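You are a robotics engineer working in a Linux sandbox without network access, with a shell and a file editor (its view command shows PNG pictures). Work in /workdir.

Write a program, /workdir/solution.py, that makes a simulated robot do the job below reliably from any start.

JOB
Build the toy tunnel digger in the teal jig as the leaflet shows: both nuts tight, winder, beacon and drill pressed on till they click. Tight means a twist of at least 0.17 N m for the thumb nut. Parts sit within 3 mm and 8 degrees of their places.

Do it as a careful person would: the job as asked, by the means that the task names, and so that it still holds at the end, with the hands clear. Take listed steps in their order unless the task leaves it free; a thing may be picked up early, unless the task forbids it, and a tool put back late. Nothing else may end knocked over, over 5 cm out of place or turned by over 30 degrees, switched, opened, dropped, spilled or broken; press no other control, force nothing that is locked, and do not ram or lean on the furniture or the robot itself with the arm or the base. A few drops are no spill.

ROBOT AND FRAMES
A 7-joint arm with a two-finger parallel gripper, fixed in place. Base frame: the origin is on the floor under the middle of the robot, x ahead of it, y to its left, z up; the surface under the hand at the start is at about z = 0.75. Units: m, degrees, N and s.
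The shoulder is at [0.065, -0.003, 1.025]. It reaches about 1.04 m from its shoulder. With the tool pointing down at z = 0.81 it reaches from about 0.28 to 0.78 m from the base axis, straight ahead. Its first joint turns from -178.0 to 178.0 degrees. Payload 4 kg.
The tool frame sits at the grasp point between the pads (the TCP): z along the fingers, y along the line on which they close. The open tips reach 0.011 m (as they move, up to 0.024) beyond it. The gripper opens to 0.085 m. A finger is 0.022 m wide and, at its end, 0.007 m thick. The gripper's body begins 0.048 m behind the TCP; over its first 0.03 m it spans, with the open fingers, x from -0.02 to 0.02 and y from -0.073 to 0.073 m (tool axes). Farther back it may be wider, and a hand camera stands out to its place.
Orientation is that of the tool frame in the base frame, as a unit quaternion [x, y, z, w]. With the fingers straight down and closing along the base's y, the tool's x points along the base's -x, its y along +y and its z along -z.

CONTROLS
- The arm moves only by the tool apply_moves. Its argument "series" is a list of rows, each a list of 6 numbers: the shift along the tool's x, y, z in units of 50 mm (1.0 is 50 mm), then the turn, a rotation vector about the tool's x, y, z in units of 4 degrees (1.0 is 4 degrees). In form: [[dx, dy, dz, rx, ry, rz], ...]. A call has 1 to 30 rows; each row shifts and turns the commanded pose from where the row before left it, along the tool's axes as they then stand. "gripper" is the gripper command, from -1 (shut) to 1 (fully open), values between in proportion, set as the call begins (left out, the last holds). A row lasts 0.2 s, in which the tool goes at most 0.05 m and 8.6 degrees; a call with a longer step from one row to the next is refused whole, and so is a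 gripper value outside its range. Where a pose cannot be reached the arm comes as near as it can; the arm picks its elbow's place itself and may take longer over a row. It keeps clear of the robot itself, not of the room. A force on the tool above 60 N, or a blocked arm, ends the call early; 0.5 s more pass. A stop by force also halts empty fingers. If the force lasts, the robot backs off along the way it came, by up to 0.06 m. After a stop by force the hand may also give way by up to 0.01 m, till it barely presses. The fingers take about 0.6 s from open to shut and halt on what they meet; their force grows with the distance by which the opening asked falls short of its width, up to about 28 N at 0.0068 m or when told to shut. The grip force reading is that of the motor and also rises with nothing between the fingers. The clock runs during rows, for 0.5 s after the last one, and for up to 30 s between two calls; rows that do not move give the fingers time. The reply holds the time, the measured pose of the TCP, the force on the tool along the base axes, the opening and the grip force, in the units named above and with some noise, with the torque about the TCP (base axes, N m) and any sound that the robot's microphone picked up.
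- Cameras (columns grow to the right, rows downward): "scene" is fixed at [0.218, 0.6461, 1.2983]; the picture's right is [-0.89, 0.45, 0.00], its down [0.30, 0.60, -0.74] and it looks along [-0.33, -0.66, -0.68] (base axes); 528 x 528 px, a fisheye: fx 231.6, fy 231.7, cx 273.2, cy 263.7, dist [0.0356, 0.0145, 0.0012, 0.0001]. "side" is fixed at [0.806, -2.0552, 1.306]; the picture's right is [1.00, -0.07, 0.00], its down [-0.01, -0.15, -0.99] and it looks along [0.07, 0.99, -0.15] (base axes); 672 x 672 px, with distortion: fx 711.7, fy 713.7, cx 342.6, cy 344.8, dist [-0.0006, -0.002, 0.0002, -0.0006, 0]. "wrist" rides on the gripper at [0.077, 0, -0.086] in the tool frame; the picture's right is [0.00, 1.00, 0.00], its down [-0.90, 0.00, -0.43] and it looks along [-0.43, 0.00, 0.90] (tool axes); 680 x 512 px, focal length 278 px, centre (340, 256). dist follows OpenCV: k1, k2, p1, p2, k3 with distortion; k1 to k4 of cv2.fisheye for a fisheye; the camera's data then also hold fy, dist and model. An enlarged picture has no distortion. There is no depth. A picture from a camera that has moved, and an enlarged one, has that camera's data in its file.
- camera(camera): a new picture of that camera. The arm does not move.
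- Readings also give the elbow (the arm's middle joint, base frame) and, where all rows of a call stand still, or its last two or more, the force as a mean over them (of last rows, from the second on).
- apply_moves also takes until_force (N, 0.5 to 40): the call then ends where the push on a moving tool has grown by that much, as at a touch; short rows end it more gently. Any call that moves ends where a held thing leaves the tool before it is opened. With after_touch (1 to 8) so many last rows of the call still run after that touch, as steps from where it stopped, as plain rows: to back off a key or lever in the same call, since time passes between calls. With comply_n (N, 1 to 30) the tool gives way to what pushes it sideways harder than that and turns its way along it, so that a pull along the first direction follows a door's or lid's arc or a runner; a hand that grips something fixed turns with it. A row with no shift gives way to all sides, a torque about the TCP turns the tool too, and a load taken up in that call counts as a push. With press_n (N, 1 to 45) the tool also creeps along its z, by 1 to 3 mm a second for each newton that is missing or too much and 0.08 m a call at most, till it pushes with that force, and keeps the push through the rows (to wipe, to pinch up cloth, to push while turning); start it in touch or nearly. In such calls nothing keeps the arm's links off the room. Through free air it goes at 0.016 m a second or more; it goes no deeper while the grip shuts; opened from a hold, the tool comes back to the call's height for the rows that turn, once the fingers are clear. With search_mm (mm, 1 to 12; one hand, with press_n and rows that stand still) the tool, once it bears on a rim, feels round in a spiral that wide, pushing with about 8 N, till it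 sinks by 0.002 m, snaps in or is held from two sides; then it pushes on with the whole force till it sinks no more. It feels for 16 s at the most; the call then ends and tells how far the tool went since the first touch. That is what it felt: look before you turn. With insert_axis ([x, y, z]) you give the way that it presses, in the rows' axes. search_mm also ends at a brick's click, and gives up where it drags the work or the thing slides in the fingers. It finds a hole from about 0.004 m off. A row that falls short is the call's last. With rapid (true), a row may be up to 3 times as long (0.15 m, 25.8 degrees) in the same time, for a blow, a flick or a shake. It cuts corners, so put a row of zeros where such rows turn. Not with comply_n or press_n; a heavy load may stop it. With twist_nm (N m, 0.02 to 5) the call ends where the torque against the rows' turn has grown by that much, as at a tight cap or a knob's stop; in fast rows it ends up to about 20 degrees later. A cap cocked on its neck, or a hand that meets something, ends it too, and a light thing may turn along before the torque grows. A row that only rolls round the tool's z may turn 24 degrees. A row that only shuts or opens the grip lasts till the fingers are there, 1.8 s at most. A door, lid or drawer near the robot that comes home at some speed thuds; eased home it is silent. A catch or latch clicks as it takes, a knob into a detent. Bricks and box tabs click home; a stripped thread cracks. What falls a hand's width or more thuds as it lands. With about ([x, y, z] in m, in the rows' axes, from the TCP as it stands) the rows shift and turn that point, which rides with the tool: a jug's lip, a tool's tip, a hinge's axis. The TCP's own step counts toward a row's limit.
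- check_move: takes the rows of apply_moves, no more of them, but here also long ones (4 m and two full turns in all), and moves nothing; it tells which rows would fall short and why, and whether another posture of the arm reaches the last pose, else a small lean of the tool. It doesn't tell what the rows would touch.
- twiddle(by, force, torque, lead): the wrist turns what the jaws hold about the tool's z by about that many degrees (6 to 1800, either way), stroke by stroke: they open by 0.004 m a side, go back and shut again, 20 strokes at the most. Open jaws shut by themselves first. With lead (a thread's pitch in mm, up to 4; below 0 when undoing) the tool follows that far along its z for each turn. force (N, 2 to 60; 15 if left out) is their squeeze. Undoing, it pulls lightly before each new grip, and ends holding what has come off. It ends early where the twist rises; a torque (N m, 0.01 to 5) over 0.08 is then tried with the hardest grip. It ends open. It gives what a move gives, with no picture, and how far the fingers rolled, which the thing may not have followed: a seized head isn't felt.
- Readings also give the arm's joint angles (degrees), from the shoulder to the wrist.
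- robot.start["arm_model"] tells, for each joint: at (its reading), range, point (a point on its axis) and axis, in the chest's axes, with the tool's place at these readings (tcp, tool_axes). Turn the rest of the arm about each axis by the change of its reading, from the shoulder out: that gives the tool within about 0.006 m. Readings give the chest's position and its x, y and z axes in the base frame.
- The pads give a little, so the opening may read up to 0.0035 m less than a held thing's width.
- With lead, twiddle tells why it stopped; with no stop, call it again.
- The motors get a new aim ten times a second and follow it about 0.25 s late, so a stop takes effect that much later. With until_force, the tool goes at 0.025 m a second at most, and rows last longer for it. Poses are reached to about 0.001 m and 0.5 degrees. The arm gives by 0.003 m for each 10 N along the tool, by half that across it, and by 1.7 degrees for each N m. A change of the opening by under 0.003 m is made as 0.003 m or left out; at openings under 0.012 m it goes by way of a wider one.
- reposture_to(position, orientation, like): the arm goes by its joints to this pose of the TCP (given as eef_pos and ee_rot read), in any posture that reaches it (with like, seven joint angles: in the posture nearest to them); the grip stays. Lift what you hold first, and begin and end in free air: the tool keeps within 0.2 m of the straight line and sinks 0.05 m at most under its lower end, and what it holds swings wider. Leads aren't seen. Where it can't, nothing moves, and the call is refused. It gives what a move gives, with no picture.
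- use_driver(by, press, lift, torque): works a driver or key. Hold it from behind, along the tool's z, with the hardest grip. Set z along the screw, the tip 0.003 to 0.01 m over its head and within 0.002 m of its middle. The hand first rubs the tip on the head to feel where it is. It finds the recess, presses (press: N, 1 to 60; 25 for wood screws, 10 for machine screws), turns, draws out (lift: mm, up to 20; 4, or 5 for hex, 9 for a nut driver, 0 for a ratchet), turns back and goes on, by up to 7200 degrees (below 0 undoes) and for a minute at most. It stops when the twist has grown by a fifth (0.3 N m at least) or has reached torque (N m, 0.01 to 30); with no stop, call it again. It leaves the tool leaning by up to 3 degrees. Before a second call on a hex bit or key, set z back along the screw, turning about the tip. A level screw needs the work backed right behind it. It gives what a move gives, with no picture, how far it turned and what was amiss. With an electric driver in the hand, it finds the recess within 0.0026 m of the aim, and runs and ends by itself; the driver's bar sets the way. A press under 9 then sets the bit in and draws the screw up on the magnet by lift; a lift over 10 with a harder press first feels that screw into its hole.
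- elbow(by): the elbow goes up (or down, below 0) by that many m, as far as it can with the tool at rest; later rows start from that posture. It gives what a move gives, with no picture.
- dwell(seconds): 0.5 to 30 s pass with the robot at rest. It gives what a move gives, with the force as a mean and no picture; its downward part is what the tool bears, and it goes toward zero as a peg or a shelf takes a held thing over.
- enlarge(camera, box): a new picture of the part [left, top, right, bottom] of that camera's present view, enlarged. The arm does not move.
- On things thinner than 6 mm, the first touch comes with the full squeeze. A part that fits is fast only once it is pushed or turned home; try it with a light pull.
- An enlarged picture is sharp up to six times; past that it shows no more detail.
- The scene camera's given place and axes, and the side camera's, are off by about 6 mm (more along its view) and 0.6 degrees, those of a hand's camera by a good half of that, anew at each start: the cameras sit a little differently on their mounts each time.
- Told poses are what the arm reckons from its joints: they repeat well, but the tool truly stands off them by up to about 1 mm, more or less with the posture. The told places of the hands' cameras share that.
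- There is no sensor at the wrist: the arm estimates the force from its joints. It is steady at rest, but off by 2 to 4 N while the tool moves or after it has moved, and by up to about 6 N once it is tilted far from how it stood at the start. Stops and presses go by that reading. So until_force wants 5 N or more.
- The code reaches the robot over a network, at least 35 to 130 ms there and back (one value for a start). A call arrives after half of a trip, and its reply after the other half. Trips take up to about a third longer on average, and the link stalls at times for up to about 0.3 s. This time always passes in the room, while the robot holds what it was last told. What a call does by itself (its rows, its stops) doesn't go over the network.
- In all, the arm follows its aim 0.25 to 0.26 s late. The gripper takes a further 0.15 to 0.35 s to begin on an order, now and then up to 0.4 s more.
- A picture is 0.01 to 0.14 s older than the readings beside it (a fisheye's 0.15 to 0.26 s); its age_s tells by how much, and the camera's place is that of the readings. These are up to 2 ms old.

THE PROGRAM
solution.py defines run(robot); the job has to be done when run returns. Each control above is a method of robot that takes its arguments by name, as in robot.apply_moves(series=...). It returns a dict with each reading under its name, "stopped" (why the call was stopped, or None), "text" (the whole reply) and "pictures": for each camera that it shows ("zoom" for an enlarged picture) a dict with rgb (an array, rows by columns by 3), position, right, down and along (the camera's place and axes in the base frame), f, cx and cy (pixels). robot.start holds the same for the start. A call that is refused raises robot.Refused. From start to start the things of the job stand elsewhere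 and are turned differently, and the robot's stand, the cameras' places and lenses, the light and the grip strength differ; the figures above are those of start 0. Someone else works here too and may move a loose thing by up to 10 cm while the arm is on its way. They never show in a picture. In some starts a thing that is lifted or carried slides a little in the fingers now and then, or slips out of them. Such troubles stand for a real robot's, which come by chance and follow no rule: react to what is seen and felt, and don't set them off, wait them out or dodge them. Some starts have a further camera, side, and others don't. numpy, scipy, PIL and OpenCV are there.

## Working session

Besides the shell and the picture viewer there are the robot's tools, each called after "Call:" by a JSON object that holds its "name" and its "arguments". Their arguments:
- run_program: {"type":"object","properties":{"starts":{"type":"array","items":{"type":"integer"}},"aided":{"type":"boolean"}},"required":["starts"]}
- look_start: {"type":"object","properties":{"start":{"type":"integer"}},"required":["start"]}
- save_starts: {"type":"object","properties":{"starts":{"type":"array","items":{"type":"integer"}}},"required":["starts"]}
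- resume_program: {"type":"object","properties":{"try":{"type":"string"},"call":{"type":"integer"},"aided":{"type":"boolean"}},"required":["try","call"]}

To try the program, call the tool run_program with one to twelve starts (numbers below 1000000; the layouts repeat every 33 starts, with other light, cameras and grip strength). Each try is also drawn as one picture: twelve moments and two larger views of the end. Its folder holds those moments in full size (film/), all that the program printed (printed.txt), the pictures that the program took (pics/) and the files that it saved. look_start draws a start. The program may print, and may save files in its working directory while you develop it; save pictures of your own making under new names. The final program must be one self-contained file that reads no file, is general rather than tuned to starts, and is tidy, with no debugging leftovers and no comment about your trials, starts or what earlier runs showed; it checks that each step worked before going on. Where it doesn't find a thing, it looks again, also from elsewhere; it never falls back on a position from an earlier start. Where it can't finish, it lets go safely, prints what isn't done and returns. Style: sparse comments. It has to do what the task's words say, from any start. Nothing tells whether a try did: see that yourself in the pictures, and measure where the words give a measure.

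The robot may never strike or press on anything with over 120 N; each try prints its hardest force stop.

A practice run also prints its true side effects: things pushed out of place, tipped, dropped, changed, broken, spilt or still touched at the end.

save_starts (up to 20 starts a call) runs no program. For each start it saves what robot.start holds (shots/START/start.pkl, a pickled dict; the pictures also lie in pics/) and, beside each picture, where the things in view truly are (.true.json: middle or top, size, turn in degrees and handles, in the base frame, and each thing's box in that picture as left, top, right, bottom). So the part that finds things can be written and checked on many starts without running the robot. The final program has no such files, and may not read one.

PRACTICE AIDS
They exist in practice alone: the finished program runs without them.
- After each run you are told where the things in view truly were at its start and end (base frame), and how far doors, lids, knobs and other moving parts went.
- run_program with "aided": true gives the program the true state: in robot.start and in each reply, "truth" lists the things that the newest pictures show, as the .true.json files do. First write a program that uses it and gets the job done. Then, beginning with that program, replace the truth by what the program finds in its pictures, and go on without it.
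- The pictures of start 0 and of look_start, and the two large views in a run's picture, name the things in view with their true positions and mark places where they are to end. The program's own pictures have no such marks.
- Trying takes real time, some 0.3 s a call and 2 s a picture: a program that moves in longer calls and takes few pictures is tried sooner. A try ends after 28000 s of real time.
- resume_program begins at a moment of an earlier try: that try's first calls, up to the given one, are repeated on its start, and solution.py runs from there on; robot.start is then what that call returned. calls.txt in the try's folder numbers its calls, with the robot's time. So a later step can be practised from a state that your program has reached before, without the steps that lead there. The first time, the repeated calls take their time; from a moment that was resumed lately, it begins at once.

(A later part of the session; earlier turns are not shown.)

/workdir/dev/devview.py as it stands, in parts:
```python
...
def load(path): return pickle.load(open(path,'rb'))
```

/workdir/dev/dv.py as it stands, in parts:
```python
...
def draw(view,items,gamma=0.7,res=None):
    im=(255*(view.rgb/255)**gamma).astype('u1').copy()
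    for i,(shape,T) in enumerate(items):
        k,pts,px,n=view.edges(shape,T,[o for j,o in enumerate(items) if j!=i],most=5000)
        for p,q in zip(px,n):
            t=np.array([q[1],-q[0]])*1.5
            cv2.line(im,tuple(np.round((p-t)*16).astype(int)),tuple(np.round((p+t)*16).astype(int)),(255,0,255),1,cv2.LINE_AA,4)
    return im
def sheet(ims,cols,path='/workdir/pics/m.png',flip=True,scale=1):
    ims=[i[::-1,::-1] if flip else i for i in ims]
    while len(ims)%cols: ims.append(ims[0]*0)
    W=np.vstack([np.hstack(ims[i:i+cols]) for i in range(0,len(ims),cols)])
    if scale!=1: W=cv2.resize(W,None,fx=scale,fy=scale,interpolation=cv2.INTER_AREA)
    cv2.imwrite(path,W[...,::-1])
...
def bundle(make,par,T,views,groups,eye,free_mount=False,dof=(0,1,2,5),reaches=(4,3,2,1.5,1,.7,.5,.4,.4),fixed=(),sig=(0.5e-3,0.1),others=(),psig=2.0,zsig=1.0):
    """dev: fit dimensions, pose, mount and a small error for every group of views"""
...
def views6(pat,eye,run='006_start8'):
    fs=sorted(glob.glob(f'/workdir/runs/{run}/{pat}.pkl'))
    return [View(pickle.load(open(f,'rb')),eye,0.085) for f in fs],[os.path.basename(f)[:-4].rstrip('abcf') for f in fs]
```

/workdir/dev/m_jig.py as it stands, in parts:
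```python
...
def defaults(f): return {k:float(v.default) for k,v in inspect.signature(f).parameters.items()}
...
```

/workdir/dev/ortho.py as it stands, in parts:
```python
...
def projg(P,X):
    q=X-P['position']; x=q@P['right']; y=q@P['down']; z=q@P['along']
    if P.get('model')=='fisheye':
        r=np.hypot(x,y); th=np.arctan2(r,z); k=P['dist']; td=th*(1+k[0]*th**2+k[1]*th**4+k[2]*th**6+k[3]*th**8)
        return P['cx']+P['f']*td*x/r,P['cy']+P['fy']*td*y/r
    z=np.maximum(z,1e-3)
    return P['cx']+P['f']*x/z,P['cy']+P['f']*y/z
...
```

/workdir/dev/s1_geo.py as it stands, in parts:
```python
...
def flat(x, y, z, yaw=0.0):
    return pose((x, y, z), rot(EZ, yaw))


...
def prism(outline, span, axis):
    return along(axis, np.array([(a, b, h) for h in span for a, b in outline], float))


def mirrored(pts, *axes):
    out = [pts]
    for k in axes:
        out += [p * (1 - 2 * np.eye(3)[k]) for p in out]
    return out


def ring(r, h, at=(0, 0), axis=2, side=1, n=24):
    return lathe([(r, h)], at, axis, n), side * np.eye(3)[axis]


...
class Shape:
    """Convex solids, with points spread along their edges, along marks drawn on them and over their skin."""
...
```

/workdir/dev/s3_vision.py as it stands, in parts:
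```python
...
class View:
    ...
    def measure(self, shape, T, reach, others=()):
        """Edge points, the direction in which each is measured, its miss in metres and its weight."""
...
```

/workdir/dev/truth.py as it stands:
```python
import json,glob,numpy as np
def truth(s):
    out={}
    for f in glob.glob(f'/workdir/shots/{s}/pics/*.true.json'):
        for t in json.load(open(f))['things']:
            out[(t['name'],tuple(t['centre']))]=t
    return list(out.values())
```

View /workdir/pics/m.png

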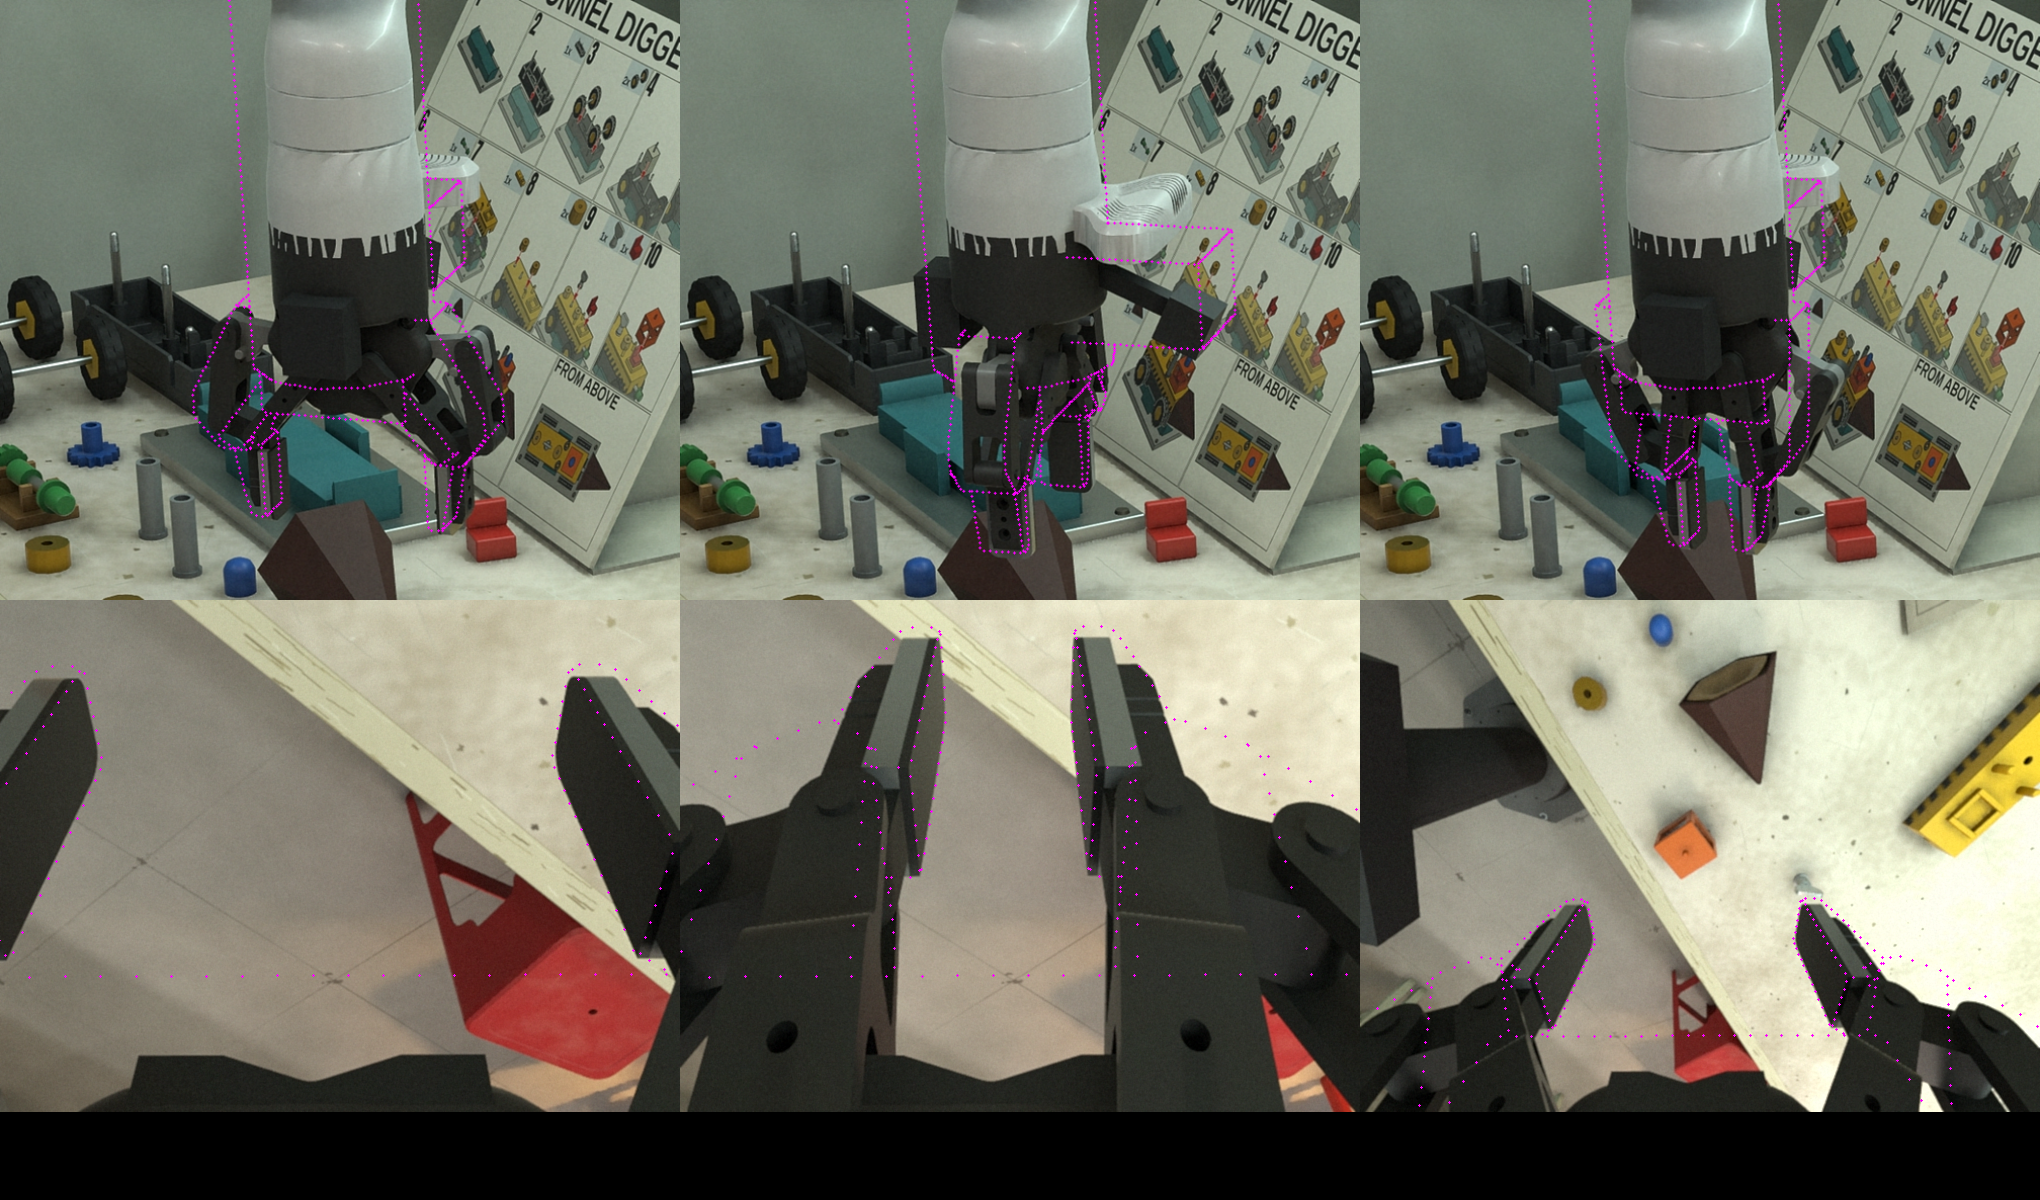

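```bash
cd /workdir && ls runs/* | grep -v pkl | head -60; ls shots/*/pics/000_side.png | wc -l; python - <<'EOF'
import sys; sys.path.insert(0,'dev')
from truth import truth
import numpy as np
print(sorted(set(t['foot_top_z'][0] for s in range(36) for t in truth(s) if 'nut' in t['name'])))
print(sorted(set(t['name'] for s in range(36) for t in truth(s))))
import pickle,cv2
ims=[]
for s in range(36):
    d=pickle.load(open(f'shots/{s}/start.pkl','rb'))
    if 'side' in d['pictures'] and len(ims)<3: ims.append(cv2.resize(d['pictures']['side']['rgb'],(680,512))); print(s)
for n in ('redKf','shaftKf','shaftKa'):
    import glob
    f=sorted(glob.glob(f'runs/006_start8/{n[:-2]}*.pkl')); print(f)
fs=[sorted(glob.glob('runs/006_start8/red*.pkl'))[0]]+sorted(glob.glob('runs/006_start8/shaft*.pkl'))[1:4:2]
for f in fs: ims.append(pickle.load(open(f,'rb'))['rgb'][::-1,::-1])
cv2.imwrite('pics/m.png',np.vstack([np.hstack(ims[:3]),np.hstack(ims[3:])])[...,::-1])
EOF
```

```text
runs/003_start7:
calls.txt
film
film.png
pics
printed.txt
solution.py

runs/004_start7:
calls.txt
film
film.png
pics
printed.txt
solution.py
x_all.png
x_l00.png
x_l01.png
x_l02.png
x_l03.png
x_l04.png
x_l10.png
x_l11.png
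x_l12.png
x_l13.png
x_l14.png
x_l20.png
x_l21.png
x_l22.png
x_l23.png
x_l24.png

runs/005_start8:
calls.txt
film
film.png
pics
printed.txt
solution.py
x_jig0a.png
x_jig0b.png
x_jig0f.png
x_jig1a.png
x_jig1b.png
x_jig1f.png
x_jig2a.png
x_jig2b.png
x_jig2f.png
x_jig3a.png
x_jig3b.png
x_jig3f.png
x_jig4a.png
x_jig4b.png
x_jig4f.png
x_jig5a.png
x_jig5b.png
x_jig5f.png
x_jig6a.png
x_jig6b.png
x_jig6f.png
36
[0.75]
['black chassis', 'blue beacon', 'blue gear', 'exhaust pipe', 'green shaft', 'orange cab', 'red gear', 'red seat', 'silver winder', 'thumb nut', 'wheel axle', 'white motor', 'yellow shell']
0
1
2
['runs/006_start8/red0.pkl', 'runs/006_start8/red1.pkl', 'runs/006_start8/red2.pkl', 'runs/006_start8/red3.pkl']
['runs/006_start8/shaft0.pkl', 'runs/006_start8/shaft1.pkl', 'runs/006_start8/shaft2.pkl', 'runs/006_start8/shaft3.pkl']
['runs/006_start8/shaft0.pkl', 'runs/006_start8/shaft1.pkl', 'runs/006_start8/shaft2.pkl', 'runs/006_start8/shaft3.pkl']
```

View /workdir/pics/m.png

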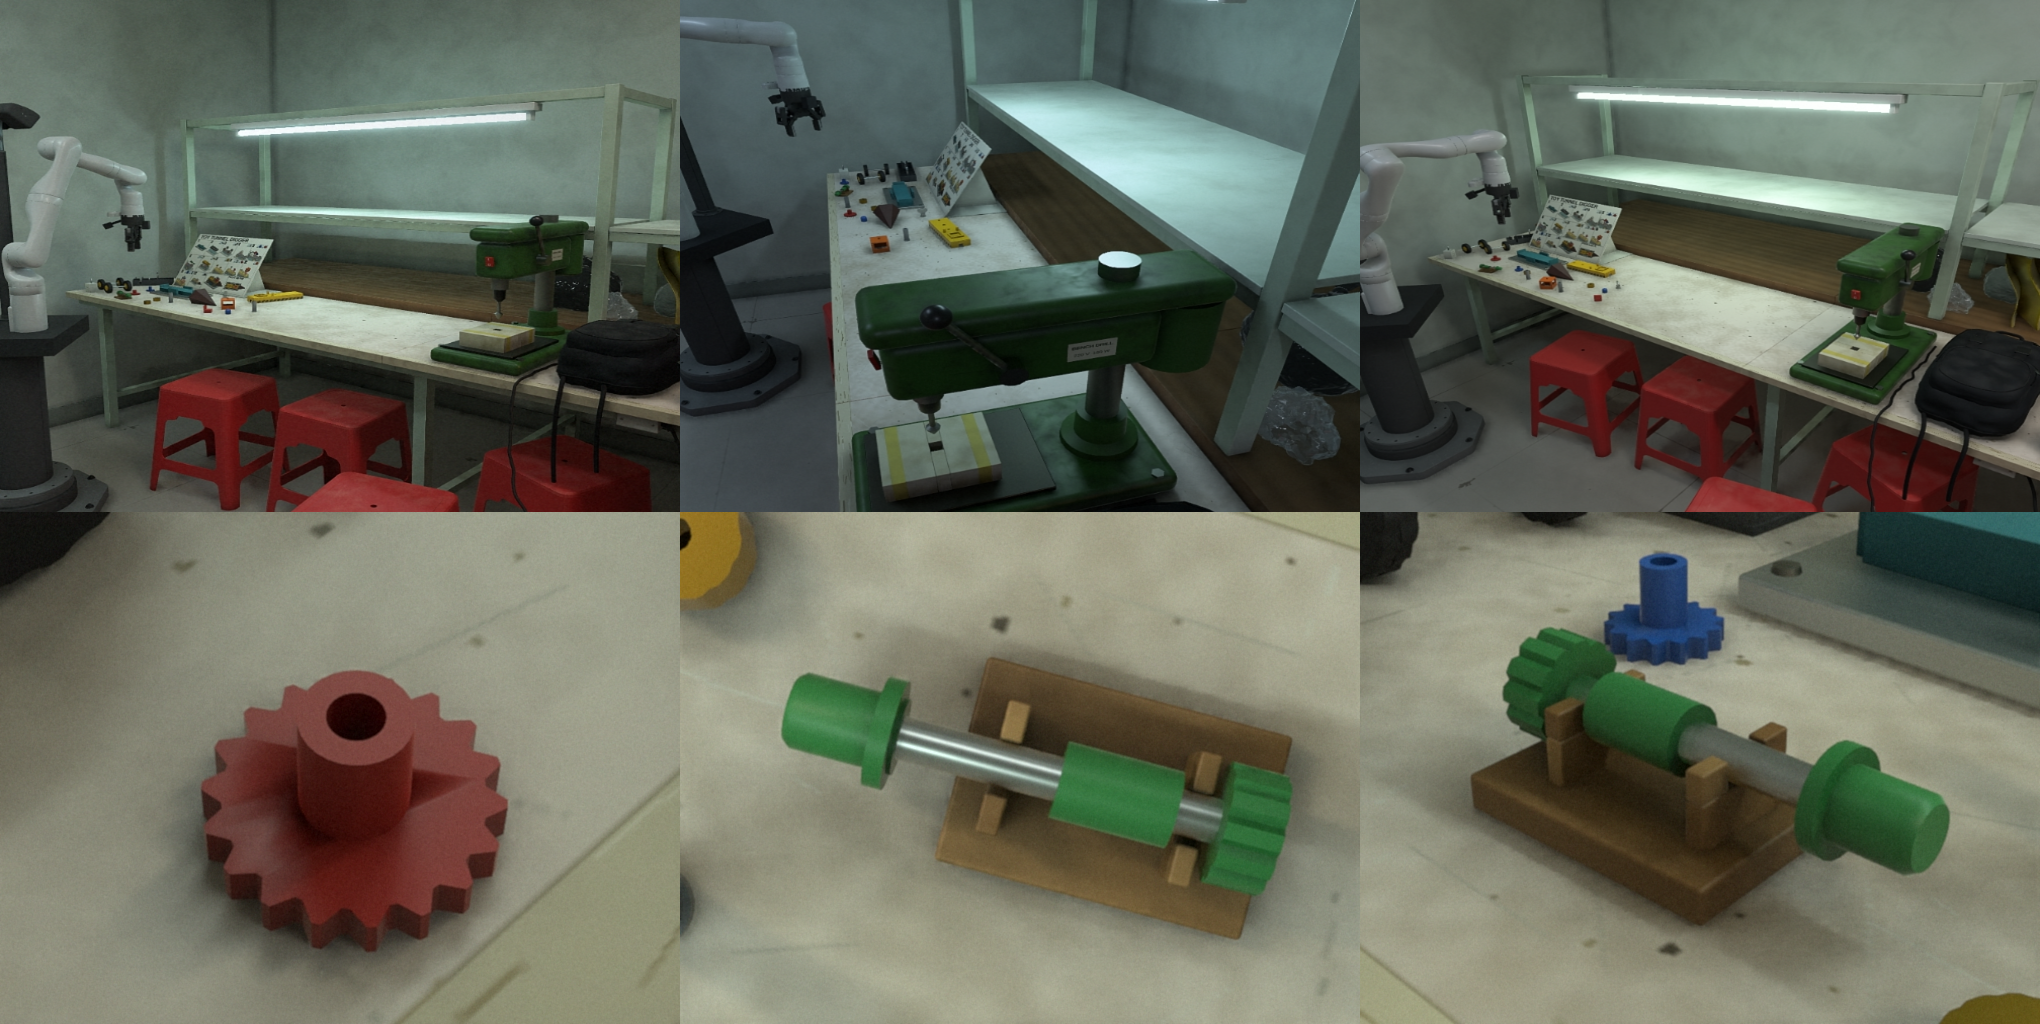

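```bash
cd /workdir/dev && cat > m_more.py <<'EOF'
from m_small import *
def mk(n):
    def gear(r=18.9,r0=16.2,w0=2.4,w1=0.5,t=7,hr=7,h=22.3,ir=3.5):
        tooth=prism([(-r,-w1),(-r,w1),(-r0,w0),(r0,w0),(r,w1),(r,-w1),(r0,-w0),(-r0,-w0)],(0,t),2)
        return [('red',tooth@rot(EZ,a)) for a in np.arange(n//2)*360/n]+[('red',rod(hr,(t,h)))],[ring(ir,h)]
    return gear
def rest(x0=-42,x1=20,w=20,h=6,p1=-30,p2=8,t=2.2,g=4.5,o=12,H=27,b=18):
    S=[('wood',box((x0,x1),(-w,w),(0,h)))]
    for p in (p1,p2): S+=[('wood',box((p-t,p+t),(-o,o),(h,b)))]+[('wood',q) for q in mirrored(box((p-t,p+t),(g,o),(b,H)),1)]
    return S,[]
eye=Eye(pickle.load(open('mount6b.pkl','rb'))); ims=[]
for name,n,T,par in (('red',18,flat(.051,.568,.7503),{}),('blue',14,flat(.259,.504,.7503),dict(r=15.7,r0=13,hr=6.2))):
    V,G=views6(name+'*',eye); make=mk(n); par={**defaults(make),**par}
    _,T,_=bundle(gear,dict(r=par['r']-1.3,t=7,hr=par['hr'],h=22.3,ir=3.5),T,V,G,eye,dof=(0,1,2),zsig=.2,reaches=(3,2,1.5,1,1),fixed=['t','r'])
    sh=Shape(*make(**par))
    a=max(np.arange(0,360/n,2),key=lambda a:sum(v.measure(sh,T@flat(0,0,0,a),.6e-3)[4].mean() for v in V))
    par,T,shape=bundle(make,par,T@flat(0,0,0,a),V,G,eye,zsig=.2,reaches=(1,1,.7,.7,.5,.4,.4))
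    ims+=[draw(V[i],[(shape,T)],.6) for i in (0,2)]
V,G=views6('shaft*',eye)
par,T,sh=bundle(shaft,dict(defaults(shaft),pr=11,x2=-26,x3=-5,sr=4,x4=25,x5=28.5,er=7),flat(.267,.404,.772,-42),V,G,eye,reaches=(3,2,1.5,1,.7,.5,.4),zsig=1,fixed=['x6'])
T0=T@flat(0,0,-.022)
par,T1,shape=bundle(rest,defaults(rest),T0,V,G,eye,dof=(),others=[(sh,T)],reaches=(3,3,2,2,1.5,1,.7,.5),psig=4)
ims+=[draw(V[i],[(shape,T1),(sh,T)],.6) for i in (1,3)]
sheet(ims,3,scale=.7)
EOF
python m_more.py
cat > t_wall.py <<'EOF'
import pickle,numpy as np,cv2
from ortho import projg
d=pickle.load(open('../shots/8/start.pkl','rb')); o=np.array([.3988,.4837,0]); eu=np.array([.7071,-.7071,0]); ev=np.array([.7071,.7071,0])
ims=[]
for cam in ('scene','side'):
    P=d['pictures'][cam]; im=cv2.resize(P['rgb'],None,fx=1.5,fy=1.5); im=(255*(im/255)**.6).astype('u1')
    def line(a,b,c):
        X=np.linspace(a,b,60); X=o+X[:,:1]*eu+X[:,1:2]*ev+X[:,2:]*[0,0,1]; u,v=projg(P,X)
        for x,y in zip(u,v): cv2.circle(im,(int(x*1.5),int(y*1.5)),1,c,-1)
    for u,c in ((-.5,(255,0,0)),(-.6,(0,255,0)),(-.7,(0,0,255))): line((u,-1,0),(u,1,0),c); line((u,.9,0),(u,.9,2),c)
    line((-.44,-.2,.75),(-.44,.35,.75),(255,0,255)); line((-.44,.35,1.05),(1,.35,1.05),(255,255,0))
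    ims.append(im[:792,:792])
cv2.imwrite('../pics/m2.png',np.hstack(ims)[...,::-1])
EOF
python t_wall.py
```

```text
rms mm 0.262 pose [0.0514 0.5666 0.7507] -0.0
hr=6.96(0.02), h=22.52(0.06), ir=3.43(0.04)
view err mm [[1.3, -0.3, -0.0], [0.7, -0.3, -0.7], [-1.5, -0.7, -1.1], [-0.4, 1.2, -0.5]]
rms mm 0.056 pose [0.0507 0.5669 0.7508] 6.95
r=19.07(0.04), r0=16.36(0.11), w0=2.41(0.05), w1=0.61(0.04), t=5.91(0.06), hr=7.00(0.03), h=21.80(0.07), ir=3.49(0.04)
view err mm [[-0.2, 0.2, -0.8], [-0.3, 0.1, -0.4], [0.6, 0.1, 0.3], [-0.2, -0.5, -0.1]]
rms mm 0.27 pose [0.2582 0.5029 0.7504] -0.0
hr=6.20(0.03), h=22.78(0.06), ir=3.42(0.04)
view err mm [[0.8, -0.5, -0.4], [0.1, 0.0, -0.3], [-0.7, 0.1, 0.0], [-0.1, 0.3, 0.2]]
rms mm 0.056 pose [0.2583 0.5028 0.7505] 3.61
r=15.68(0.03), r0=12.89(0.12), w0=2.44(0.06), w1=0.65(0.03), t=5.97(0.06), hr=6.23(0.03), h=21.96(0.07), ir=3.51(0.04)
view err mm [[-0.4, 0.2, -0.1], [0.2, 0.0, -0.2], [0.2, -0.1, -0.4], [0.0, -0.2, -0.4]]
rms mm 0.093 pose [0.2666 0.4034 0.7726] -42.31
x0=-43.92(0.17), x1=-33.90(0.16), pr=11.00(0.04), x2=-26.06(0.15), x3=-4.90(0.11), br=7.03(0.03), sr=4.00(0.03), x4=25.01(0.08), x5=28.45(0.09), fr=9.97(0.03), er=6.92(0.04)
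view err mm [[0.1, 0.0, 0.0], [0.0, 0.0, 0.2], [0.0, -0.0, -0.3], [-0.2, -0.0, -0.0]]
rms mm 0.128 pose [0.2666 0.4034 0.7506] -42.31
x0=-43.96(0.31), x1=19.32(0.30), w=19.94(0.03), h=7.46(0.08), p1=-30.61(0.31), p2=7.77(0.29), t=1.82(0.04), g=3.48(0.08), o=11.83(0.03), H=25.94(0.10), b=18.46(0.69)
view err mm [[-0.2, -1.0, 0.4], [-0.7, 0.2, -0.5], [-0.6, -0.2, -0.1], [-0.3, -1.1, 0.1]]
```

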